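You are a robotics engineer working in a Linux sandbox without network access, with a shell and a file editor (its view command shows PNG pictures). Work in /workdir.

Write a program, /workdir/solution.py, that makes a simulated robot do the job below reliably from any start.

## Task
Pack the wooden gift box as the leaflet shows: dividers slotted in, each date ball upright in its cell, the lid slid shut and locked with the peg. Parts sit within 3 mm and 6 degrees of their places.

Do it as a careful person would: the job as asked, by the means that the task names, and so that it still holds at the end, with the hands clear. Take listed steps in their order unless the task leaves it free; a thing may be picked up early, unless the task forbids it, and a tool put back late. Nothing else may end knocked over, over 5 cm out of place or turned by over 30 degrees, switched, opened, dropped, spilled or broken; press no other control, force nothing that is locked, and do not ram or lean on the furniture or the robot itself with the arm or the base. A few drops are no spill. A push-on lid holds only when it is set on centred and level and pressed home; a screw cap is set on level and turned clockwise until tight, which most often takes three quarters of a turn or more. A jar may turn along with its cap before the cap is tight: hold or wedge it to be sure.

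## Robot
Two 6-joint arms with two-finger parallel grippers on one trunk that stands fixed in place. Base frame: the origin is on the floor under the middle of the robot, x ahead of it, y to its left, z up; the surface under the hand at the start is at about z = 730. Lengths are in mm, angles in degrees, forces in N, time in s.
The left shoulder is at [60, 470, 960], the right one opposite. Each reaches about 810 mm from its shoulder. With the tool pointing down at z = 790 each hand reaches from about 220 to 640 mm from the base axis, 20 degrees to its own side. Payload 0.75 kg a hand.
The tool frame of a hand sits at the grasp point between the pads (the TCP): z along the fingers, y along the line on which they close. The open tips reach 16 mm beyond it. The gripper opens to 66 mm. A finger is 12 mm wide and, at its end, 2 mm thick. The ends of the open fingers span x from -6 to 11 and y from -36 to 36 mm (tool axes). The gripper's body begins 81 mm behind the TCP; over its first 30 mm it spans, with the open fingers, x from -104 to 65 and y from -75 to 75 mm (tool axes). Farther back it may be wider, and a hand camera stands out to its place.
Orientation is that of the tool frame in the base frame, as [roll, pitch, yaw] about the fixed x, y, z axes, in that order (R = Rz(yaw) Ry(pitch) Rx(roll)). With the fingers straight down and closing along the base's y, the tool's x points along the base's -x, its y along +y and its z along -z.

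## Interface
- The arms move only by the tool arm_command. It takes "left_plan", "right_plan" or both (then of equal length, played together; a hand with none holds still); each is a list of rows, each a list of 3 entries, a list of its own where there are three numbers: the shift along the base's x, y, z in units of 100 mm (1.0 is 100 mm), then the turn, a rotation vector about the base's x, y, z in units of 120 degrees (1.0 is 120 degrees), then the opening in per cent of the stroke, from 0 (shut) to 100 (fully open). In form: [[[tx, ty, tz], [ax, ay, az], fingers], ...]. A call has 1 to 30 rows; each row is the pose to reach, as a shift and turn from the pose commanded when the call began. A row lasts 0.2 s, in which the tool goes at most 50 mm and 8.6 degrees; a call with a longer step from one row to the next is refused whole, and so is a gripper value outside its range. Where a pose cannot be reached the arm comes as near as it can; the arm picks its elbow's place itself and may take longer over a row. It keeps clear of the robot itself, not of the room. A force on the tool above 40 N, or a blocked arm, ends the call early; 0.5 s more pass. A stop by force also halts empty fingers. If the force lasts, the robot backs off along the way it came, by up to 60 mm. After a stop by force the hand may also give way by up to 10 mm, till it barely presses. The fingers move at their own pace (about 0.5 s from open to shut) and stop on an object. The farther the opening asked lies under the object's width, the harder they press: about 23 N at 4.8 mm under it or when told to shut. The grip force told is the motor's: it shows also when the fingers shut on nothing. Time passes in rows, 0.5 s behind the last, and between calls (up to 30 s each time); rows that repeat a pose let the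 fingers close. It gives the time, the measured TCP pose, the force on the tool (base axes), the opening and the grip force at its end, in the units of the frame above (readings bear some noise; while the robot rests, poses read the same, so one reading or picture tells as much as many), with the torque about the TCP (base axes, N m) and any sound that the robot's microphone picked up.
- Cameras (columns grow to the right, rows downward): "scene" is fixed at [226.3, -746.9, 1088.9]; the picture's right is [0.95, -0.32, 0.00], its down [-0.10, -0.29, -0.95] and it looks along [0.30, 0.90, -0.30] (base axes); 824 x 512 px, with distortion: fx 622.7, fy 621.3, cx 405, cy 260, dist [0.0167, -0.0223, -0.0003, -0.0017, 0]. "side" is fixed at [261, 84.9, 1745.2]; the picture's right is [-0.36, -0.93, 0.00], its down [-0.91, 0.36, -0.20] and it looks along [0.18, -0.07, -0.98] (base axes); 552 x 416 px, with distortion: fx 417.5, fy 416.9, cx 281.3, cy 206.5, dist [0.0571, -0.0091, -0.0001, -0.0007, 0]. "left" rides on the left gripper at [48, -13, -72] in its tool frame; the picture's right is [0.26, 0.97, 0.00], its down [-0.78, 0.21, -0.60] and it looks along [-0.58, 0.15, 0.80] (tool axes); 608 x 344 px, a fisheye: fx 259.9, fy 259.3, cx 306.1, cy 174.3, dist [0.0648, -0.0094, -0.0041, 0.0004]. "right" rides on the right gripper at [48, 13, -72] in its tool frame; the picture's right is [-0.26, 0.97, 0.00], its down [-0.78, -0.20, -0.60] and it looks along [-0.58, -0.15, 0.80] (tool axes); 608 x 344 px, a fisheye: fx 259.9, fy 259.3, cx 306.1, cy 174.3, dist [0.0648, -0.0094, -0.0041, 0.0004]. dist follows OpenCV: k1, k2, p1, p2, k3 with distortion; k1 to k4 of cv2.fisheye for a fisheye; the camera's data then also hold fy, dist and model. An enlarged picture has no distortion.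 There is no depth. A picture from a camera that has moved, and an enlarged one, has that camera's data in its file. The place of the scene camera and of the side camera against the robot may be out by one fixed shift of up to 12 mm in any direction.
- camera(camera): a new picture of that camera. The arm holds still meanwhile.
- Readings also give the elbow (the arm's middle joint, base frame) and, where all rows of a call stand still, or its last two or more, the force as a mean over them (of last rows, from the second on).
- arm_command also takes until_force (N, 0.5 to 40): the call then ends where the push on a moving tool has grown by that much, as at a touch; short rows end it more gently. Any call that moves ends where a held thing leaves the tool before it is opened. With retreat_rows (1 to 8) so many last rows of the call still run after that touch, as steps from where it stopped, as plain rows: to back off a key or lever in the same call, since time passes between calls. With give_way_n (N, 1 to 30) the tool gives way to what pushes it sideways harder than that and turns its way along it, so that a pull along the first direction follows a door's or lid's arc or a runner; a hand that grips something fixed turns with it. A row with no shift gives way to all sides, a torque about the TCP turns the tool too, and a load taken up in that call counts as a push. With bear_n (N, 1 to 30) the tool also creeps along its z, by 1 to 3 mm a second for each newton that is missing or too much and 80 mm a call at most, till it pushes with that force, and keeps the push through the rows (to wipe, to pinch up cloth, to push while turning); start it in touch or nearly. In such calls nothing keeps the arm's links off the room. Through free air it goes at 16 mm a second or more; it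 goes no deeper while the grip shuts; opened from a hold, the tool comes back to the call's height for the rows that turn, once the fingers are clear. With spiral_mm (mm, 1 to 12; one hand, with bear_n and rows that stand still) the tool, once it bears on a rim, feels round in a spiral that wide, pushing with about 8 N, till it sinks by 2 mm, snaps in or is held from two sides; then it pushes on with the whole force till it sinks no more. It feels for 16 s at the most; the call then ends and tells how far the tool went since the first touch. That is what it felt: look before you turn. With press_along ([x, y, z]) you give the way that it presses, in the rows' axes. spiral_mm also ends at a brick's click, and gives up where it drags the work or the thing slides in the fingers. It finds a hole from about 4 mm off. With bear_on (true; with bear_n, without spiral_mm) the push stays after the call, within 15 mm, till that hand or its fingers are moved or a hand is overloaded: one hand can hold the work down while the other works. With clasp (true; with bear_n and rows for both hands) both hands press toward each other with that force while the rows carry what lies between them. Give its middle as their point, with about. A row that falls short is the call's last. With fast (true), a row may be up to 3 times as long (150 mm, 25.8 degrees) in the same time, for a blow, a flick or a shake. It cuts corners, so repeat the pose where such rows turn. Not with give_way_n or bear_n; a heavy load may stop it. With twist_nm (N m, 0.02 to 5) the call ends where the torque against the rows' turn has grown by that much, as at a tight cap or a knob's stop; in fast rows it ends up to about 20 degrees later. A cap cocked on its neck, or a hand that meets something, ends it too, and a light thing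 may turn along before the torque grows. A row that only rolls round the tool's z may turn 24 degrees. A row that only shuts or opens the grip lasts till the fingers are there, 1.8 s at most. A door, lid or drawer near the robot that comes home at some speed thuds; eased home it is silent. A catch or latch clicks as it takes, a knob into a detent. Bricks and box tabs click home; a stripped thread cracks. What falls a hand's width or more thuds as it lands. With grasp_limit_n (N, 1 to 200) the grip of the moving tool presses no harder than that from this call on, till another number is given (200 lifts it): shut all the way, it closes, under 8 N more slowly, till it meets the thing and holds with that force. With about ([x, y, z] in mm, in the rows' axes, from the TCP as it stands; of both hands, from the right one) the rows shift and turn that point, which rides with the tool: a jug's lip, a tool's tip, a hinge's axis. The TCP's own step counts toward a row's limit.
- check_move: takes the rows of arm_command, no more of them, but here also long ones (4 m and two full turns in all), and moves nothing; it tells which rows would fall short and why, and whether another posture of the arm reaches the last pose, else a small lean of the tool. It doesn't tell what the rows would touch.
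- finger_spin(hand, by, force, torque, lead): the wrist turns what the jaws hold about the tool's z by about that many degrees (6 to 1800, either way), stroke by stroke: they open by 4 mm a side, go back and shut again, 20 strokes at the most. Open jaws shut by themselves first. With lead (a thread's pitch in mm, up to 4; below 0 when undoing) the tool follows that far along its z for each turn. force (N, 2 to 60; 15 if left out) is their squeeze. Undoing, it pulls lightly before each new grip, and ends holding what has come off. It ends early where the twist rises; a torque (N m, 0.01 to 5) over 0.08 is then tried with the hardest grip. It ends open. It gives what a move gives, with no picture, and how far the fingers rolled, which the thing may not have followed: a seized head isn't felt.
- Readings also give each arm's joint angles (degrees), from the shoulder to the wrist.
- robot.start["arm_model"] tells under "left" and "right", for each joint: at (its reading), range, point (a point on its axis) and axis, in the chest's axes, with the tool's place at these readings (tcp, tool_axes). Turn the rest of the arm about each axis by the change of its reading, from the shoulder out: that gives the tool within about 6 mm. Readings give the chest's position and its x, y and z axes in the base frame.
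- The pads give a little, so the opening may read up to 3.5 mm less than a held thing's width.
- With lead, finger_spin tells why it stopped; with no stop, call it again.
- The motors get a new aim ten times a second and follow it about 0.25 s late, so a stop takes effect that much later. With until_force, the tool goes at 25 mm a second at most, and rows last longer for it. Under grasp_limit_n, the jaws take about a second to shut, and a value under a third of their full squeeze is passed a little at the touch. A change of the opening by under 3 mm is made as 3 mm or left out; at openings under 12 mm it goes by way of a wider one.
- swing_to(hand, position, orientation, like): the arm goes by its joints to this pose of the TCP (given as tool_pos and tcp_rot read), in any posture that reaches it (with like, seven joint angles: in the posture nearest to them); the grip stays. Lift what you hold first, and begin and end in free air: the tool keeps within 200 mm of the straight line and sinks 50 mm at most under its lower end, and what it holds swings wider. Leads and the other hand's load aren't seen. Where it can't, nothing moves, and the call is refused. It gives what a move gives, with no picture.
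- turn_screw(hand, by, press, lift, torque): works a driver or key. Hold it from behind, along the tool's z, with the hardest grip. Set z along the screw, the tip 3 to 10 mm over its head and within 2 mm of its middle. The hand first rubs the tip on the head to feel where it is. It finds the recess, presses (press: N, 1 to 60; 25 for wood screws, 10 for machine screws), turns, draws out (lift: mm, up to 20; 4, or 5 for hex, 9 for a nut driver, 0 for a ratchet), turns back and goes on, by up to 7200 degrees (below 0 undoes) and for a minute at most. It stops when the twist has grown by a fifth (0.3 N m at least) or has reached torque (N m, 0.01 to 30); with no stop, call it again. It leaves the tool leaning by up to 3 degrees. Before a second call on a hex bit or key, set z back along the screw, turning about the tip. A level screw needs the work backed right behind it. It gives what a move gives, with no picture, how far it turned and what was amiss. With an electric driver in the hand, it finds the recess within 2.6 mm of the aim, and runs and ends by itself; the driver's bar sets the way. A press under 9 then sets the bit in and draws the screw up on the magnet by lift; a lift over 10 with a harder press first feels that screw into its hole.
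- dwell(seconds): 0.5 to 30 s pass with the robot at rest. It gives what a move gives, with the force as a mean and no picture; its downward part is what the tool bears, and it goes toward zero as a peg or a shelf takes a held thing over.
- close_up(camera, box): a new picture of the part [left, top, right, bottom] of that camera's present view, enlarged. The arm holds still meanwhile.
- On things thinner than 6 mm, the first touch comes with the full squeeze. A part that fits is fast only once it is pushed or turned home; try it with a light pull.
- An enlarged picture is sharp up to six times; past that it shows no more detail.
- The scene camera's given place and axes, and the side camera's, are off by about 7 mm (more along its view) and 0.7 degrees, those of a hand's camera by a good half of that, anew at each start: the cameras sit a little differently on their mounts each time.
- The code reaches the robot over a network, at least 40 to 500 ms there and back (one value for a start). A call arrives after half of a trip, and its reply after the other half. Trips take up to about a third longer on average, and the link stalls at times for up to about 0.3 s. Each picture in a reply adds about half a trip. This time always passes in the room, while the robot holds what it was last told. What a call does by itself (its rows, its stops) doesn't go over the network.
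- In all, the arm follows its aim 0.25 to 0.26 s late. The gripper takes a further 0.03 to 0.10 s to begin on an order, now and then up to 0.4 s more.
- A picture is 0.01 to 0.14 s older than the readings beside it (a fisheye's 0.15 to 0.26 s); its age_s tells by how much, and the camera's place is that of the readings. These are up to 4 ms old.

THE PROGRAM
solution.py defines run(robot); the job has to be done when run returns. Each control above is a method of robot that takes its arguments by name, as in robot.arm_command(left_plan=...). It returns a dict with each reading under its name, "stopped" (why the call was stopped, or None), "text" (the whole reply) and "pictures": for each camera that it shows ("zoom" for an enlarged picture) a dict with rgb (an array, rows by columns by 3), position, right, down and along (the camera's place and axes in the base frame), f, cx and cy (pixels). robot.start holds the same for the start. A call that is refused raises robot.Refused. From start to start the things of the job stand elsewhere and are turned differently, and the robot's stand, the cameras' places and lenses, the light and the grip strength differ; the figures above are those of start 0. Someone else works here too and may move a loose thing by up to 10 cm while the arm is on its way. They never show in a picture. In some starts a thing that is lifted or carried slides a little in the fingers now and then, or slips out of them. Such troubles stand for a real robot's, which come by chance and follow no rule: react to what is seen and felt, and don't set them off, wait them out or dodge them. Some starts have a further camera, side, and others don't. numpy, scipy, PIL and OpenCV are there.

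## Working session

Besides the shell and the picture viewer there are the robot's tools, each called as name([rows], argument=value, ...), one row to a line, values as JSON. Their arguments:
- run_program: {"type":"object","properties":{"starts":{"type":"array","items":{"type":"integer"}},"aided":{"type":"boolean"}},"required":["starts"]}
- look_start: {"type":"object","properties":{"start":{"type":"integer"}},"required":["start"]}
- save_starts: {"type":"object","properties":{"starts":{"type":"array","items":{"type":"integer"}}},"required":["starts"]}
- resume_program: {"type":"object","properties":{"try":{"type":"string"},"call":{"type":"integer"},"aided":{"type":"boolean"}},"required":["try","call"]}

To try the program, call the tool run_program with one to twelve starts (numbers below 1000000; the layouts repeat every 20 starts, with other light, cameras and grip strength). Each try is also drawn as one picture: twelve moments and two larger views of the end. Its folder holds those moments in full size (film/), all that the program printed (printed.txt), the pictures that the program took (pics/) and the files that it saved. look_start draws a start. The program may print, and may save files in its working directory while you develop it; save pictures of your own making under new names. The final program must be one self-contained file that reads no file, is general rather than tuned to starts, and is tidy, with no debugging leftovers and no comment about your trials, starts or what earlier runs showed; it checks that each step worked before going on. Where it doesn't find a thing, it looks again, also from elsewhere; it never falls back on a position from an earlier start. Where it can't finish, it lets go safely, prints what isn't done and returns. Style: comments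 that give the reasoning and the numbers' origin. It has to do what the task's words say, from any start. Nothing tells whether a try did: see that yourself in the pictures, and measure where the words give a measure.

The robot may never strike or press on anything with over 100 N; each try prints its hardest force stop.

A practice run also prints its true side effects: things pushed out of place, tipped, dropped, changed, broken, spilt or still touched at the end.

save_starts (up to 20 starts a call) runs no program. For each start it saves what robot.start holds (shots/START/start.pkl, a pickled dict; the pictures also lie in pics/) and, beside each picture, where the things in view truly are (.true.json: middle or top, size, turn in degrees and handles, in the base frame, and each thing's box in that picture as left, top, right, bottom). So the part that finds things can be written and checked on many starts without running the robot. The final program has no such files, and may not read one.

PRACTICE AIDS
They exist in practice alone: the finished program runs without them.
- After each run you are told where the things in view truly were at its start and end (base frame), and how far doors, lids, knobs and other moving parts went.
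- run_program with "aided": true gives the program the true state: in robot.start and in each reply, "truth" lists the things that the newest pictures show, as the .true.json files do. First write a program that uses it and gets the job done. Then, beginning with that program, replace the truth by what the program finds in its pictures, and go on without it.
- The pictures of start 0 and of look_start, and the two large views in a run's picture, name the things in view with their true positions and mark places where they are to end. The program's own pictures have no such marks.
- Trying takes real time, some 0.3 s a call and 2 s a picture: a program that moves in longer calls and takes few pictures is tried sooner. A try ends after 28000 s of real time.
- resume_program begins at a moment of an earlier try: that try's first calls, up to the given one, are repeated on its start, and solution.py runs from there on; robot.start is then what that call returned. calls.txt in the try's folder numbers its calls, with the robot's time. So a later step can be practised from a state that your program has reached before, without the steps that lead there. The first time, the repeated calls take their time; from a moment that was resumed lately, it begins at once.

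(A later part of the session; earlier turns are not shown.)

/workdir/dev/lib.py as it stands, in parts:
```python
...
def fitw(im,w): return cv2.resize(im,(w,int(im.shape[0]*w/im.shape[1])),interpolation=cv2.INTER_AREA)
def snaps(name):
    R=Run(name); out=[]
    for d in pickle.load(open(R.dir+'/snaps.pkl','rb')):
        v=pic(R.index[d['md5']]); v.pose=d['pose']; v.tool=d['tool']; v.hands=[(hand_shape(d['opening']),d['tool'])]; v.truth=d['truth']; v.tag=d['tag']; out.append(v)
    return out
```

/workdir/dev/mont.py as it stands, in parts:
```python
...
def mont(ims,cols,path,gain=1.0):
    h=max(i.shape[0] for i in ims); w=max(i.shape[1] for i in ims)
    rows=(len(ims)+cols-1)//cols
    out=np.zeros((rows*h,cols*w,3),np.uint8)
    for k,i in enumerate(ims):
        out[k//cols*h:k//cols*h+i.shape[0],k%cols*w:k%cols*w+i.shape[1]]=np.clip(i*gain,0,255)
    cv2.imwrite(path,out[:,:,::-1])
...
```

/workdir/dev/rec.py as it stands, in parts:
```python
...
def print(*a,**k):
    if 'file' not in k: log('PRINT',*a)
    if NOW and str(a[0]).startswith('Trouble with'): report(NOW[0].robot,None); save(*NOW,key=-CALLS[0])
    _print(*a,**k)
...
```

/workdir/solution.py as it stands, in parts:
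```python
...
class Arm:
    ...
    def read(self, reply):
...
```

```bash
cd /workdir && sed -n 380,700p src/f_job.py; cat src/z_run.py
```

```text
                break
            arm.grip(0, grasp_limit_n=4)
            if arm.opening < 27:
                arm.grip(39)
                break
            arm.load, arm.held = shape, inv(arm.pose) @ fit.pose
        return inv(self.box) @ fit.pose

    def add_ball(self, flavour, row, column):
        arm = self.right
        cell = cell_pose(row, column)
        if not arm.load:
            self.take_ball(flavour, cell)
        shape = arm.load
        arm.carry(self.box @ cell @ shift(z=62))
        arm.carry(self.box @ cell @ shift(z=40), pace=12)
        view = arm.look(put(arm.pose, (10, 0, 16)))
        self.see_box(view, 3, [(shape, arm.pose @ arm.held)])
        arm.held = inv(arm.pose) @ self.see_load(arm, view, [1.5, 1.5, 0.7, 0.1, 0.1, 0.1], self.around())
        arm.carry(self.box @ cell @ shift(z=12), pace=8)
        arm.settle(self.box @ cell @ shift(z=12) @ inv(arm.held), 0.6, 2)
        arm.carry(self.box @ cell @ shift(z=2.5), pace=5, free=False)
        self.balls[row, column] = shape, self.set_ball_down(arm, cell)
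        arm.rise(75)

    def see_balls(self):
        """Measure all balls from above; gives how far each is from the middle of its cell."""
        arm = self.left
        arm.asked = STROKE
        errors = {}
        for column in (1, 0, -1):
            arm.move(self.box @ aim(0, 59 * column + 25, 125, -90, 10))
            view = arm.look(put(self.box, (0, 59 * column, 20)))
            self.see_box(view, 2)
            for row in (-1, 0, 1):
                shape, _ = self.balls.pop((row, column))
                cell = cell_pose(row, column)
                at = view.fit(shape, self.box @ cell, [2.5, 2.5, 0.1, 0.1, 0.1, 0.1], self.around(), 0.55).pose
                self.balls[row, column] = shape, inv(self.box) @ at
                errors[row, column] = norm(gap(at, self.box @ cell)[:2])
        return errors

    def centre_ball(self, row, column):
        """Take hold of a ball in its cell, with the nearer arm, and set it down anew."""
        arm, other = self.arms if column >= 0 else self.arms[::-1]
        other.move(PARK[other.side])
        cell = cell_pose(row, column)
        shape, at = self.balls[row, column]
        grip = next(self.cell_grips(arm, cell))
        arm.asked = 41
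        # Halfway to the ball, and 4 mm high, the open fingers clear both it and the cell's sides.
        over = moved(cell, gap(at, cell) * (0.5, 0.5, 0, 0, 0, 0)) @ shift(z=4)
        arm.move(self.box @ over @ shift(z=70) @ grip)
        arm.move(self.box @ over @ shift(z=24) @ grip, pace=12)
        self.see_box(arm.look(put(arm.pose, (10, 0, 16))), 3)
        arm.settle(self.box @ over @ shift(z=16) @ grip, 0.6, 2)
        arm.move(self.box @ over @ grip, pace=4, free=False)
        arm.grip(0, grasp_limit_n=4)
        if arm.opening > 27:
            del self.balls[row, column]
            arm.load, arm.held = shape, inv(arm.pose) @ self.box @ at
            self.balls[row, column] = shape, self.set_ball_down(arm, cell)
        arm.release(39)
        arm.rise(75)

    def check_balls(self):
        for last in (False, False, False, True):
            self.right.move(PARK["right"])
            errors = self.see_balls()
            # The measure is good to about 0.7 mm, and 3 mm are allowed.
            wrong = [cell for cell, error in errors.items() if error > (2.5 if last else 1.8)]
            if not wrong:
                return
            if last:
                raise Trouble("a ball doesn't stay in the middle of its cell")
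            for cell in wrong:
                self.centre_ball(*cell)

    # -------- lid and peg

    def take_lid(self):
        """Take the lid by its bar, unless it already lies in its grooves."""
        arm = self.left

        def find():
            # Its pane lies at 753 on the tray, at 779 in the grooves and at 733 on the bare table.
            fit = find_lid(arm.look(), arm.pose[:2, 3] - (0, 70), (753, 779, 766, 740))
            return fit.pose if LID.shown_by(fit) and fit.count > 200 else None

        spots = [aim(x, y, z, -90) for x, y, z in ((510, 370, 910), (400, 290, 930), (450, 360, 930), (560, 400, 920))]
        place = self.search(arm, "lid", spots, find)
        nose = put(inv(self.box) @ place, (0, NOSE_Y, SILL_Z))
        if abs(nose[0]) < 10 and nose[1] < 65 and abs(nose[2] - SILL_Z) < 7 and lean(place) < 5:
            return
        grip = aim(0, BAR_Y, PANE_TOP + 2.5) @ shift(-4, 0, -16)
        self.take(arm, LID, place if lean(place) > 3 else upright(place), grip, [3, 3, 2, 0.6, 0.6, 1], 30, (10, 16))
        if nose[1] < 100:
            arm.move(shift(*((100 - nose[1]) * place[:3, 1])) @ arm.pose, pace=8, free=False)
        arm.rise(800 - put(place, (0, 0, SILL_Z))[2])
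        arm.held = inv(arm.pose) @ arm.look().locate(LID, arm.pose @ arm.held, [2, 2, 2, 2, 1, 1])

    def enter_lid(self):
        """Lay the lid's nose on the low wall and slide it 50 mm into its grooves."""
        arm, helper = self.arms
        if not arm.load:
            self.take_lid()
        if not arm.load:
            return
        mine = self.box
        helper.asked = STROKE
        helper.move(self.box @ aim(0, -10, 130, 90, 25))

        def goal(out, height, dip=0.0):
            """The lid that far out of the box, its nose that high and dipped by dip degrees."""
            return shift(0, NOSE_Y + out, SILL_Z + height) @ turn(x=dip) @ shift(0, -NOSE_Y, -SILL_Z)

        def measure(doubt):
            """The lid's pose in the box's frame, from the other hand's camera."""
            nonlocal mine
            guess = inv(mine) @ arm.pose @ arm.held
            view = helper.look(put(self.box, (0, 100, 46)), 260)
            self.see_box(view, 2, [(LID, self.box @ guess)])
            doubt = doubt * np.array([1, 1, 1, 0.5, 0.3, 0.3])
            now = inv(self.box) @ view.locate(LID, self.box @ guess, doubt, self.around())
            mine = arm.pose @ arm.held @ inv(now)
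            return now

        def steer(out, height, dip, within):
            want = goal(out, height, dip)
            arm.carry(mine @ want, pace=6, free=height > 2)
            for _ in range(12):
                now = measure(1.5)
                nose = put(now, (0, NOSE_Y, SILL_Z)) - put(want, (0, NOSE_Y, SILL_Z))
                if abs(nose[0]) < within and abs(nose[1]) < 3 and nose[2] < 2.2 and abs(heading(now)) < within:
                    return
                arm.settle(mine @ want @ inv(arm.held), 0.2, 1.5, 1)
            raise Trouble("the lid doesn't enter its grooves")

        arm.carry(mine @ goal(215, 15), pace=20)
        measure(4)
        try:
            for stage in ((194, 7, 1.5, 0.8), (194, -1, 1.5, 0.8), (170, 0, 1, 3), (135, 0.3, 0, 5)):
                steer(*stage)
        except Trouble:
            # Straight up from here the lid would lift the box, so it is drawn out first.
            out = (inv(mine) @ arm.pose @ arm.held)[1, 3]
            if arm.load:
                arm.move(shift(*((215 - out) * upright(mine)[:3, 1])) @ arm.pose, pace=8, free=False)
            raise
        arm.release(30)
        arm.rise(45)

    def see_lid(self, guess):
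        """How far the lid stands out of the box."""
        arm = self.right
        arm.move(self.box @ aim(0, -30, 140, 90, 20))
        view = arm.look(put(self.box, (0, 30, 46)), 320)
        self.see_box(view, 4, [(LID, self.box @ shift(y=guess))])
        for out in sorted(guess + 14 * np.arange(-12, 13), key=lambda out: abs(out - guess)):
            if -7 < out < 180:
                fit = view.fit(LID, self.box @ shift(y=out), [1, 5, 1, 0.3, 0.3, 0.3], self.around(), 0.6)
                # The two side lines fit at any guess; they are up to 0.45 of all edges.
                if fit.share > 0.55:
                    return (inv(self.box) @ fit.pose)[1, 3]
        raise Trouble("the lid isn't seen in its grooves")

    def shut_lid(self):
        """Push the lid home by its bar while the other hand stands behind the box."""
        arm, helper = self.arms
        arm.asked = helper.asked = STROKE
        # The felt no longer shows under the lid.
        self.blocks = [(*block[:3], ANY if block[3] == FELT else block[3]) for block in self.blocks]
        self.build([])
        # The outer finger's pad lies on the bar; the roll lifts the inner finger over the pane.
        pusher = aim(0, 105, SILL_Z + 1, 0, 0, -8) @ shift(-4, -STROKE / 2, -16)
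        out = self.see_lid(135)
        for beyond in (9, 14, 20):
            helper.move(self.box @ aim(0, -125, 110, 90, 10))
            helper.move(self.box @ aim(0, -112, 40, 90, 10), pace=15)
            behind = self.box @ shift(y=out + 15) @ pusher
            arm.move(shift(z=50) @ behind)
            arm.move(behind, pace=15)
            arm.settle(behind, 3, 1.5)
            arm.move(self.box @ shift(y=-beyond) @ pusher, pace=6, free=False)
            arm.move(self.box @ shift(y=8) @ pusher, free=False)
            arm.rise(60)
            arm.move(PARK["left"])
            helper.move(shift(y=-10) @ helper.pose, shift(y=-10, z=90) @ helper.pose)
            out = self.see_lid(0)
            if out < 1.2:
                break
        else:
            raise Trouble("the lid doesn't shut")
        self.build(lid_blocks(WALNUT))
        self.shut = True

    def take_peg(self):
        arm, standing = self.right, peg_shape(12)

        def find():
            found = find_round(arm.look(), standing, 32, 8, (400, -260), 170, self.around())
            return found[0].pose if found else None

        spots = aim(370, -300, 890, 10), aim(420, -250, 880, 10), aim(330, -340, 880, 30)
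        place = self.search(arm, "peg", spots, find)
        # The hole is 650 mm from the shoulder; this tilt leaves the elbow bent by 45 degrees there.
        grip = aim(0, 0, 35, bearing(arm, self.box @ HOLE) - heading(self.box), 28) @ shift(-4, 0, -12)
        place = facing(arm, place, grip)
        if place is None:
            raise Trouble("the peg is out of reach")
        self.take(arm, standing, place, grip, [3, 3, 1.5, 0.5, 0.5, 0.1], 34, (10, 16))
        arm.load = peg_shape(0)
        arm.rise(70)
        view = arm.look(put(arm.pose @ arm.held, (0, 0, 20)), 160)
        arm.held = inv(arm.pose) @ view.locate(arm.load, arm.pose @ arm.held, [1.5, 1.5, 1.5, 2, 2, 0.1])

    def lock(self):
        arm = self.right
        if not arm.load:
            self.take_peg()
        shape, hole = arm.load, HOLE
        lid = upright(self.box)

        def look(peg):
            nonlocal lid
            view = arm.look(put(lid @ hole, (10, -15, 0)))
            lid = view.locate(LID, upright(lid), [2, 2, 2, 0.2, 0.2, 0.5], self.around()[1:] + [(shape, peg)])
            return view

        def measure():
            """The peg's tip in the hole's frame."""
            view = look(arm.pose @ arm.held)
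            return put(inv(lid @ hole), self.see_load(arm, view, [0.7, 0.7, 0.5, 1, 1, 0.1], [(self.box_shape, lid)])[:3, 3])

        arm.carry(lid @ hole @ shift(z=40))
        arm.settle(lid @ hole @ shift(z=30) @ inv(arm.held), 2, 3)
        arm.carry(lid @ hole @ shift(z=18), pace=8)
        view = look(arm.pose @ arm.held)
        bore = Round("peg's hole", [[(-0.9, 3), (-0.8, 3)]], COCOA, WALNUT)
        hole = inv(lid) @ view.locate(bore, lid @ hole, [1.5, 1.5, 0.1, 0.1, 0.1, 0.1], [(shape, arm.pose @ arm.held)])
        for _ in range(6):
            arm.carry(lid @ hole @ shift(z=7), pace=6)
            for _ in range(6):
                tip = measure()
                if norm(tip[:2]) < 0.6 and 2.5 < tip[2] < 9:
                    break
                arm.settle(shift(*(lid[:3, :3] @ ((0, 0, 6) - tip))) @ arm.pose, 0.2, 3, 1)
            arm.move(shift(z=-8 - tip[2]) @ arm.pose, pace=3, free=False)
            if measure()[2] < -4:
                break
        else:
            raise Trouble("the peg doesn't enter the lid's hole")
        arm.move(shift(*(-2 * lid[:3, 1])) @ arm.pose, free=False)
        arm.release(24)
        arm.rise(30)
        seat = lid @ hole @ shift(z=-PEG_NECK)
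        view = look(seat)
        peg = view.locate(peg_shape(PEG_NECK), seat, [0.3, 0.3, 6, 0.5, 0.5, 0.1], [(self.box_shape, lid)])
        arm.rise(40)
        if peg[2, 3] > seat[2, 3] + 3:
            raise Trouble("the peg isn't home")

    # -------- trouble

    def get_clear(self):
        """Take both hands up and aside; one that no longer holds anything opens first."""
        for arm in self.arms:
            if not arm.load and arm.asked < arm.opening + 4:
                arm.grip(min(arm.opening + 8, STROKE))
            if arm.pose[2, 3] < 860:
                arm.rise(865 - arm.pose[2, 3])
        for arm in self.arms:
            arm.swing(PARK[arm.side])

    def let_go(self):
        """Give up safely: what a hand still holds goes back to where it was taken."""
        self.get_clear()
        for arm in self.arms:
            if arm.load:
                arm.carry(shift(z=60) @ arm.source)
                arm.carry(shift(z=1) @ arm.source, pace=8, free=False)
                arm.release(arm.opening + 12)
        self.get_clear()

    def recover(self):
        """After trouble: get clear, find the box again, and fetch it if it has moved."""
        self.get_clear()
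        if self.calibrated:
            self.find_box_again()
            if not self.shut:
                self.fetch_box()
            self.get_clear()

    def persist(self, what, step):
        """Do a step, trying again after trouble."""
        for attempt in range(5):
            try:
                if attempt:
                    self.recover()
                step()
                return True
            except (Trouble, self.robot.Refused) as trouble:
                print(f"Trouble with {what}: {trouble}.")
        return False

    def steps(self):
        """The leaflet's steps in its order, after fetching the box."""
        steps = [("finding the box", self.calibrate), ("fetching the box", self.fetch_box)]
        for long, side in ((True, 1), (True, -1), (False, -1), (False, 1)):
            steps.append((f"a {divider_shape(long).name}", partial(self.add_divider, long, side)))
        steps.append(("making room", self.finish_dividers))
        for flavour, cells in CELLS.items():
            steps += [(f"a {NAMES[flavour]}", partial(self.add_ball, flavour, *cell)) for cell in cells]
        return steps + [("checking the balls", self.check_balls), ("entering the lid", self.enter_lid),
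                        ("shutting the lid", self.shut_lid), ("the peg", self.lock)]


def run(robot):
    packer = Packer(robot)
    steps = packer.steps()
    while steps and packer.persist(*steps[0]):
        steps.pop(0)
    if steps:
        print("Not done:", ", ".join(what for what, _ in steps))
        try:
            packer.let_go()
        except (Trouble, robot.Refused) as trouble:
            print(f"Trouble with letting go: {trouble}.")
```

```bash
cd /workdir/dev && cat rec.py mk.sh rs.sh snap.py lib.py ed.py v.py; ls; ls ..; ls ../tries 2>/dev/null | tail -20
```

```text
# ======== development harness
import pickle,base64,traceback,hashlib,sys,zlib,time as _time
np.set_printoptions(precision=1,suppress=True,linewidth=200)
REC=[]; MOVES=[]; CALLS=[0]; LOG=open('log.txt','w'); CLOCK=[0]; SHAPES={}
def log(*a): print(CALLS[0],*a,file=LOG); LOG.flush()
class Counted:
    def __init__(s,r): s.r=r; s.start=r.start; s.Refused=r.Refused
    def __getattr__(s,n):
        f=getattr(s.r,n)
        def g(**k):
            CALLS[0]+=1; r=f(**k); CLOCK[0]=r.get('clock',CLOCK[0])
            if r.get('stopped'): log('STOP',n,r['stopped'])
            t=r.get('text','')
            for l in t.split('\n'):
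                if 'sound' in l.lower() or 'heard' in l.lower(): log('SOUND',l[:200])
            if 'truth' in r and r['truth']: TRUTH[:]=r['truth']
            return r
        return g
TRUTH=[]
def caller():
    f=sys._getframe(2); out=[]
    while f and len(out)<2:
        if f.f_code.co_name not in('locate','see_box','see_load','<listcomp>','<genexpr>','run','persist','exp'): out.append(f.f_code.co_name)
        f=f.f_back
    return '<'.join(out)
def pack(sh): return SHAPES.setdefault(id(sh),(sh,(type(sh).__name__,sh.__dict__)))[1]
_fit=View.fit
def fit_(self,shape,prior,doubt,others=(),enough=0.75):
    f=_fit(self,shape,prior,doubt,others,enough); c=caller(); name=getattr(shape,'name','fingers')
    if not hasattr(self,'md5'): self.md5=hashlib.md5(np.ascontiguousarray(self.rgb)).hexdigest()
    REC.append(dict(call=CALLS[0],md5=self.md5,pose=self.pose,shape=pack(shape),prior=prior,doubt=doubt,fit=f.pose,share=f.share,count=f.count,others=[(pack(s),p) for s,p in others],hands=[(pack(s),p) for s,p in self.hands],by=c))
    log(f'#{len(REC)-1}',c,name.replace(' ','_'),'%.2f'%f.share,f.count,gap(inv(prior)@f.pose,np.eye(4)),'@',f.pose[:3,3]); return f
View.fit=fit_
_grip=Arm.grip
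def grip_(self,opening,**k): _grip(self,opening,**k); log('grip',self.side,round(opening,1),'->',self.opening,self.reply[self.side+'_grasp_force'])
Arm.grip=grip_
_follow=Arm.follow
def follow_(self,path,free=True):
    want=self.chain.forward(path[-1]+self.offset)[0]; was=self.pose
    b0,p0,a0=self.bias.copy(),self.play.copy(),self.angles
    _follow(self,path,free); MOVES.append((self.side,a0,np.array(path[-3:]),b0,p0,self.angles,free,bool(self.load))); log('  move',self.side[0],caller(),want[:3,3],'by %.1f'%norm(gap(want,was)[:3]),'miss',gap(self.pose,want)[:3],'F',np.array(self.reply[self.side+'_contact_force']))
Arm.follow=follow_
def small(v):
    return dict(rgb=np.zeros((v.height,v.width,3),np.uint8),f=v.focal[0],fy=v.focal[1],cx=v.centre[0]+.5*v.fisheye,cy=v.centre[1]+.5*v.fisheye,dist=v.dist,model='fisheye' if v.fisheye else '',position=v.pose[:3,3],right=v.pose[:3,0],down=v.pose[:3,1],along=v.pose[:3,2])
def save(job,index,key=None):
    st={k:v for k,v in job.__dict__.items() if k not in('left','right','arms','robot','box_shape','balls')}
    st['balls']={k:(s.own,p) for k,(s,p) in job.balls.items()}
    for A in job.arms:
        d={k:v for k,v in A.__dict__.items() if k not in('robot','chain','whole','reply')}; d['load']=A.load and pack(A.load); d['chain']=A.chain.__dict__; d['whole']=small(A.whole); d['reply']={k:v for k,v in A.reply.items() if k not in('pictures','text','truth')}; st[A.side]=d
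    st['calls']=CALLS[0]; st['index']=index
    st['again']=key is not None
    STATES[key or index]=(CALLS[0],base64.b64encode(zlib.compress(pickle.dumps(st))).decode())
STATES={}
def unpack(p):
    cls=globals()[p[0]]; s=cls.__new__(cls); s.__dict__.update(p[1]); return s
NOW=[]
def restore(robot,txt):
    st=pickle.loads(zlib.decompress(base64.b64decode(txt))); job=Packer.__new__(Packer); CALLS[0]=st.pop('calls'); index=st.pop('index')
    for side in ('left','right'):
        d=st.pop(side); A=Arm.__new__(Arm); A.__dict__.update(d); A.robot=robot; A.load=d['load'] and unpack(d['load']); A.chain=Chain.__new__(Chain); A.chain.__dict__.update(d['chain']); A.whole=View(d['whole']); setattr(job,side,A)
    job.__dict__.update(st); job.robot=robot; job.arms=(job.left,job.right); job.build([]); job.balls={k:(Ball(o),p) for k,(o,p) in job.balls.items()}
    return job,index
_print=print
def print(*a,**k):
    if 'file' not in k: log('PRINT',*a)
    if NOW and str(a[0]).startswith('Trouble with'): report(NOW[0].robot,None); save(*NOW,key=-CALLS[0])
    _print(*a,**k)
def run(robot):
    robot=Counted(robot); job,index=restore(robot,STATE) if 'STATE' in globals() else (Packer(robot),0)
    try:
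        if 'exp' in globals(): return exp(robot,job)
        steps=job.steps()
        if job.__dict__.pop('again',0): job.recover()
        for k in range(index,min(len(steps),globals().get('UNTIL',99))):
            save(job,k); NOW[:]=job,k
            log('STEP',k,steps[k][0],'t=%d'%CLOCK[0])
            if not job.persist(*steps[k]):
                print('Not done from',k,steps[k][0]); job.let_go(); break
            if 16<=k<17: report(robot,False)
            if k==0: log('CAL',job.left.offset,job.right.offset)
            if steps[k][0].endswith('ball') or 'balls' in steps[k][0]: log('BALLS',{c:(p[:2,3]-(53*c[0],59*c[1])).round(1).tolist() for c,(s,p) in job.balls.items()})
        else:
            if not any(a.load for a in job.arms): save(job,k+1)
    except Exception: traceback.print_exc(limit=-3,file=sys.stdout)
    finally:
        try: report(robot)
        except Exception: traceback.print_exc(limit=-1,file=sys.stdout)
        pickle.dump(dict(fits=REC,moves=MOVES,states=STATES),open('out.pkl','wb'))
def report(robot,end=True):
    if not robot.start.get('truth'): return
    T={}
    for cam in ('scene','left','right')[:3 if end else 1]:
        for t in robot.camera(camera=cam).get('truth') or []: T[t['name'],tuple(t['centre'])]=t
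    T=list(T.values()); log('TRUTHS',[(t['name'],t['centre'],t['yaw'],t['tilt']) for t in T])
    if end is None: return
    b=[t for t in T if 'box' in t['name']][0]; yaw=(b['yaw']+45)%90-45; B=shift(*b['centre'][:2],730)@turn(z=yaw)@shift(y=-2.5); out=[]
    for t in T:
        p=put(inv(B),t['centre']); n=t['name']
        if 'ball' in n: r,c=round(p[0]/53),round(p[1]/59); e=p-(53*r,59*c,22); n=n[:4]+'%+d%+d'%(r,c)
        elif 'long' in n: e=p-(np.sign(p[0])*26.5,0,18); n='long'
        elif 'short' in n: e=p-(0,np.sign(p[1])*29.5,18); n='short'
        elif 'lid' in n: e=p-(0,5.5,53); n='lid'
        elif 'peg' in n: e=p-(-53.3,98,54); n='peg'
        else: continue
        out.append('%s %.1f,%.1f,%.0f%s'%(n,*e,' T%d'%t['tilt'] if t['tilt'] else ''))
    log('RESULT box',b['centre'][:2],yaw,' | '.join(sorted(out)))
#!/bin/bash
# mk.sh [extra.py] -> solution.py = library + harness (+ extra)
cat /workdir/src/[a-y]_*.py /workdir/dev/rec.py "$@" > /workdir/solution.py
#!/bin/bash
# rs.sh run step [extra.py] -> solution.py resuming before that step
(cat /workdir/src/[a-y]_*.py /workdir/dev/rec.py; python3 -c "
import pickle,sys
c,t=pickle.load(open('/workdir/runs/$1/out.pkl','rb'))['states'][$2]; print('STATE=%r'%t); print('resume at call',c,file=sys.stderr)"; shift 2; [ -n "$1" ] && cat "$@") > /workdir/solution.py
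SNAPS=[]
def snap(arm,tag,at=None,size=344):
    v=arm.look(at,size); T=list(TRUTH)
    SNAPS.append(dict(tag=tag,md5=hashlib.md5(np.ascontiguousarray(v.rgb)).hexdigest(),pose=v.pose,tool=arm.pose,opening=arm.opening,truth=T)); pickle.dump(SNAPS,open('snaps.pkl','wb')); return v
def tell(robot,word,cam='scene'):
    T=robot.camera(camera=cam).get('truth') or []
    _print(CALLS[0],[(t['name'][:5],[int(c) for c in t['centre']],int(t['yaw']),t['tilt']) for t in T if word in t['name']])
import glob,pickle,sys,time,json,os,hashlib
sys.path.insert(0,'/workdir/dev')
for f in sorted(glob.glob('/workdir/src/[a-y]_*.py')): exec(compile(open(f).read(),f,'exec'))
from mont import mont
np.set_printoptions(precision=2,suppress=True,linewidth=200)
def pic(path):
    d=json.load(open(path.replace('.png','.json'))); d['rgb']=cv2.imread(path)[:,:,::-1].copy(); return View(d)
def unpack(p):
    cls=globals()[p[0]]; s=cls.__new__(cls); s.__dict__.update(p[1]); return s
class Run:
    def __init__(s,name):
        s.dir=sorted(glob.glob(f"/workdir/runs/{name}*"))[0]; s.fits=pickle.load(open(s.dir+'/out.pkl','rb'))['fits']
        idx=s.dir+'/index.json'
        if not os.path.exists(idx): json.dump({hashlib.md5(np.ascontiguousarray(cv2.imread(f)[:,:,::-1])).hexdigest():f for f in glob.glob(s.dir+'/pics/*.png')},open(idx,'w'))
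        s.index=json.load(open(idx))
    def __getitem__(s,k):
        d=s.fits[k]; v=pic(s.index[d['md5']]); v.pose=d['pose']; v.hands=[(unpack(a),p) for a,p in d['hands']]
        v.shape=unpack(d['shape']); v.others=[(unpack(a),p) for a,p in d['others']]; v.prior=d['prior']; v.fitted=d['fit']; v.doubt=d['doubt']; v.by=d['by']; v.share=d['share']; v.call=d['call']
        return v
def show(v,items=None,w=400,gain=1.2,crop=None):
    im=np.clip(v.rgb*gain,0,255).astype(np.uint8); x0=y0=0
    if crop: x0,y0,x1,y1=[int(c*n) for c,n in zip(crop,(v.width,v.height)*2)]; im=im[y0:y1,x0:x1]
    scale=w/im.shape[1]; im=np.ascontiguousarray(cv2.resize(im,None,fx=scale,fy=scale,interpolation=cv2.INTER_CUBIC if scale>1 else cv2.INTER_AREA))
    b=inv(v.pose); oth=[(s,b@p) for s,p in getattr(v,'others',[])+v.hands]
    for shape,T in ([(v.shape,v.fitted)] if items is None else items):
        P,px,n,st=shape.edges(v,b@T,oth)
        if not len(P): continue
        off,found=edge_offsets(v,px,n,st,2)
        for u,ok in zip((px-[x0,y0]+.5)*scale-.5,found&(abs(off)<1)):
            if 0<=u[0]<im.shape[1]-1 and 0<=u[1]<im.shape[0]-1: im[int(round(u[1])),int(round(u[0]))]=(0,255,255) if ok else (255,0,255)
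    return im
def fitw(im,w): return cv2.resize(im,(w,int(im.shape[0]*w/im.shape[1])),interpolation=cv2.INTER_AREA)
def snaps(name):
    R=Run(name); out=[]
    for d in pickle.load(open(R.dir+'/snaps.pkl','rb')):
        v=pic(R.index[d['md5']]); v.pose=d['pose']; v.tool=d['tool']; v.hands=[(hand_shape(d['opening']),d['tool'])]; v.truth=d['truth']; v.tag=d['tag']; out.append(v)
    return out
def sub(path, old, new):
    path='/workdir/'+path; s=open(path).read(); assert s.count(old)==1,(path,old,s.count(old)); open(path,'w').write(s.replace(old,new))
def between(path, a, b, new):
    path='/workdir/'+path; s=open(path).read(); i=s.index(a); j=s.index(b,i) if b else len(s); open(path,'w').write(s[:i]+new+s[j:])
from lib import *
w=int(sys.argv[1]); ims=[]
for n in sys.argv[3:]:
    if 'start' in n: R=Run(n); tag=n; continue
    v=R[int(n)]; im=show(v,w=w); cv2.putText(im,tag[9:]+'#'+n+' %.2f'%v.share,(4,14),0,.5,(255,255,255)); ims.append(im)
mont(ims,int(sys.argv[2]),'/workdir/pics/m.png'); print('drawn')
a1.py
a10.py
a11.py
a12.py
a13.py
a14.py
a15.py
a16.py
a17.py
a18.py
a19.py
a2.py
a20.py
a21.py
a22.py
a23.py
a24.py
a3.py
a4.py
a5.py
a6.py
a7.py
a8.py
a9.py
b1.py
b2.py
b3.py
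b4.py
b5.py
b6.py
b7.py
b8.py
boxfit.py
boxposes.pkl
cells.py
dims.py
e1.py
e10.py
e11.py
e2.py
e3.py
e4.py
e5.py
e6.py
e7.py
ed.py
explib.py
f1.py
f2.py
f3.py
fing.py
fing2.py
fing3.py
kin.py
lib.py
lidm.py
lidm2.py
lidposes.pkl
mk.sh
mont.py
rec.py
res.py
rs.sh
snap.py
v.py
vis0.py
x.py
__pycache__
dev
old
pics
runs
shots
solution.py
src
start0
```

```bash
cd /workdir/dev && cat e11.py; cat ../runs/027*/printed.txt; python3 -c "
from lib import *
S=snaps('027'); print([(i,v.tag) for i,v in enumerate(S)])
mont([fitw(np.clip(v.rgb*1.2,0,255).astype(np.uint8),500 if v.width>v.height else 283) for v in S],3,'/workdir/pics/m.png')
for v in S[-1:]: print([(t['name'],t['centre'],t['yaw'],t['tilt'],t.get('size')) for t in v.truth])
"; cat mont.py
```

```text
def exp(robot,job):
    arm=job.right; 
    real=job.cell_grips
    for fl,yaw,t in ((COCONUT,20,55),(PISTACHIO,-10,52),(COCOA,40,55),(COCONUT,-20,50),(PISTACHIO,60,55)):
        try:
            job.cell_grips=lambda a,c: iter([ball_grip(0,-28,0)])
            f=globals()['facing']; globals()['facing']=lambda a,p,g: shift(*p[:3,3])@turn(z=yaw) if a.reaches(shift(*p[:3,3])@turn(z=yaw)@g) else None
            if fl==COCOA:
                job.cell_grips=lambda a,c: iter([ball_grip(0,25,0)]); t=-50
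            job.take_ball(fl,cell_pose(0,0)); globals()['facing']=f
            arm.move(shift(z=-20)@arm.pose@turn(y=-t)); arm.release(44); arm.asked=STROKE
            p=arm.source[:3,3]; arm.move(aim(p[0]-10,p[1],850,10)); snap(arm,'ball',p+(0,0,17),200); tell(robot,NAMES[fl],'right')
        except Trouble as e: _print(e); job.get_clear()
    globals()['facing']=f
    for x in (450,520): arm.move(aim(x,-215,895,10)); snap(arm,'survey')
    job.take_peg(); arm.move(shift(4,5,-10)@arm.pose); arm.release(22); tell(robot,'peg')
    arm.asked=STROKE; arm.move(aim(370, -300, 890, 10)); snap(arm,'peg')
50 []
no pistachio ball is to be seen
the right arm doesn't reach [ 597. -279.  803.]
94 []
no pistachio ball is to be seen
127 [('brass', [386, -280, 772], -92, 0)]
[(0, 'ball'), (1, 'ball'), (2, 'survey'), (3, 'survey'), (4, 'peg')]
[('wooden gift box', [372.0, 33.0, 757.0], -90.0, 0, [205.0, 182.0, 55.0]), ('long divider', [408.0, 307.0, 752.0], -89.0, 0, [181.0, 3.0, 24.0]), ('short divider', [344.0, 306.0, 752.0], -89.0, 0, [163.0, 3.0, 24.0]), ('long divider', [440.0, 307.0, 752.0], -89.0, 0, [181.0, 3.0, 24.0]), ('short divider', [376.0, 306.0, 752.0], -89.0, 0, [163.0, 3.0, 24.0]), ('coconut date ball', [450.0, -133.0, 756.0], -92.0, 0, [35.0, 35.0, 33.0]), ('coconut date ball', [455.0, -204.0, 757.0], -103.0, 71, [35.0, 35.0, 33.0]), ('coconut date ball', [463.0, -275.0, 757.0], -79.0, 71, [35.0, 35.0, 33.0]), ('pistachio date ball', [525.0, -135.0, 756.0], -92.0, 0, [35.0, 35.0, 33.0]), ('pistachio date ball', [523.0, -205.0, 756.0], -92.0, 0, [35.0, 35.0, 33.0]), ('pistachio date ball', [521.0, -275.0, 756.0], -92.0, 0, [35.0, 35.0, 33.0]), ('cocoa date ball', [600.0, -138.0, 756.0], -92.0, 0, [35.0, 35.0, 33.0]), ('cocoa date ball', [598.0, -208.0, 756.0], -92.0,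 0, [35.0, 35.0, 33.0]), ('cocoa date ball', [299.0, -234.0, 747.0], -134.0, 71, [35.0, 35.0, 33.0]), ('sliding window lid', [559.0, 309.0, 757.0], -89.0, 0, [199.0, 170.0, 14.0]), ('brass peg', [386.0, -280.0, 772.0], -92.0, 0, [14.0, 14.0, 40.0])]
import sys,pickle,cv2,numpy as np
def mont(ims,cols,path,gain=1.0):
    h=max(i.shape[0] for i in ims); w=max(i.shape[1] for i in ims)
    rows=(len(ims)+cols-1)//cols
    out=np.zeros((rows*h,cols*w,3),np.uint8)
    for k,i in enumerate(ims):
        out[k//cols*h:k//cols*h+i.shape[0],k%cols*w:k%cols*w+i.shape[1]]=np.clip(i*gain,0,255)
    cv2.imwrite(path,out[:,:,::-1])
if __name__=='__main__':
    P=pickle.load(open(sys.argv[1],'rb')); cols=int(sys.argv[2])
    mont([P[n]['rgb'] for n in sys.argv[3:]],cols,'pics/m.png',1.3)
```

View /workdir/pics/m.png

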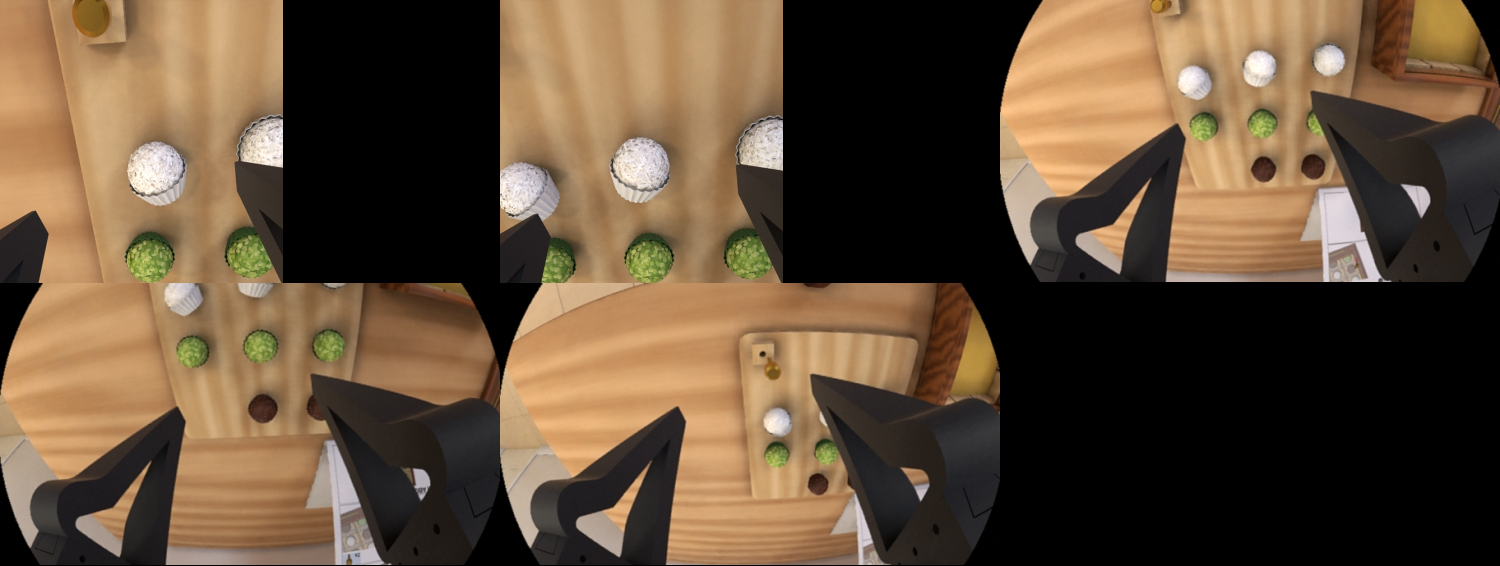

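```bash
cd /workdir/dev && ./mk.sh && python3 -c "import ast;ast.parse(open('/workdir/solution.py').read())" && cat res.py a24.py b6.py
```

```text
import sys,glob,re,numpy as np
for d in sorted(glob.glob('/workdir/runs/%s_*'%sys.argv[1]),key=lambda d:int(d.split('start')[1])):
    L=open(d+'/log.txt').read().split('\n'); out=[]
    for l in L:
        if 'RESULT' in l:
            it=re.findall(r'(\w+[+-]?\d?[+-]?\d?) (-?[\d.]+),(-?[\d.]+),(-?\d+)( T\d+)?',l.split(']',1)[1])
            e={n:np.hypot(float(x),float(y)) for n,x,y,z,t in it if n[-1].isdigit() and np.hypot(float(x),float(y))<30}
            if e: w=max(e,key=e.get); out.append('%s %.1f'%(w[4:],e[w]))
    B=[l for l in L if 'BALLS' in l]; m=''
    if B: b=eval(B[-1].split('BALLS')[1]); w=max(b,key=lambda k:np.hypot(*b[k])); m='own %s %.1f'%(w,np.hypot(*b[w]))
    print(d.split('_')[1],m,'| truth',' > '.join(out),'| centred',sum('centre_ball' in l and '#' in l and 'set_ball' not in l and 'look' not in l for l in L),'| stops',[l[:3]+l[-75:-45] for l in L if ' STOP' in l],'| sounds',sum('SOUND' in l for l in L))
import sys,glob,re,numpy as np
from scipy.optimize import least_squares
np.set_printoptions(precision=1,suppress=True,linewidth=200)
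D={}
for d in sorted(sum((glob.glob('/workdir/runs/%s_*'%a) for a in sys.argv[1:]),[])):
    L=open(d+'/log.txt').read().split('\n'); B=[l for l in L if 'BALLS' in l]
    if not B: continue
    own=eval(B[-1].split('BALLS')[1]); E={}; k=L.index(B[-1])
    Ts=[eval(l.split('TRUTHS')[1]) for l in L[k-3:] if 'TRUTHS' in l][:4]
    for T in Ts:
        b=[t for t in T if 'box' in t[0]][0]; rows=[]
        def loc(v,p): c,s=np.cos(np.radians(v[2])),np.sin(np.radians(v[2])); q=np.array(p[:2])-v[:2]; return np.array([c*q[0]+s*q[1],-s*q[0]+c*q[1]])
        v0=np.array([b[1][0],b[1][1]-2.5,(b[2]+45)%90-45])
        def res(v):
            r=list(loc(v,b[1])-(0,2.5))+[v[2]-v0[2]]
            for t in T:
                p=loc(v,t[1])
                if 'long' in t[0]: r+=list(p-(np.sign(p[0])*26.5,0))
                if 'short' in t[0]: r+=list(p-(0,np.sign(p[1])*29.5))
                if 'div' in t[0]: r+=[.5*(v[2]-((t[2]+45)%90-45))]
            return r
        v=least_squares(res,v0).x
        for t in T:
            if 'ball' in t[0]:
                p=loc(v,t[1]); key=(round(p[0]/53),round(p[1]/59)); E.setdefault(key,[]).append(p-(53*key[0],59*key[1]))
    E={k:np.mean(e,0) for k,e in E.items() if k in own}
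    if len(E)==9:
        print(d[-8:],'worst true %.1f'%max(np.hypot(*e) for e in E.values()))
        for k in E: D.setdefault(k,[]).append(np.r_[E[k],E[k]-own[k]])
for k in sorted(D): a=np.array(D[k]); print(k,'true',a.mean(0)[:2],'true-own',a.mean(0)[2:],'sd',a.std(0)[2:])
import sys,glob,re
for d in sorted(glob.glob('/workdir/runs/%s_*'%sys.argv[1])):
    L=open(d+'/log.txt').read().split('\n'); out=[]
    for i,l in enumerate(L):
        if re.search(r'move l move<(drop|add)_divider',l):
            m=[x for x in L[i+1:i+3] if ' box ' in x][-1]; v=re.search(r'\[(.*?)\]',m).group(1).split()
            before=[x for x in L[:i] if 'divider 0.' in x or 'divider 1.' in x][-1]; bb=[x for x in L[:i] if ' box ' in x][-1]
            z=float(before[:-1].split()[-1])-float(bb[:-1].split()[-1])
            out.append('%s %s,%s,%s z%.1f'%(before.split()[3][0],v[0],v[1],v[5],z))
    print(d[-7:],' | '.join(out))
```

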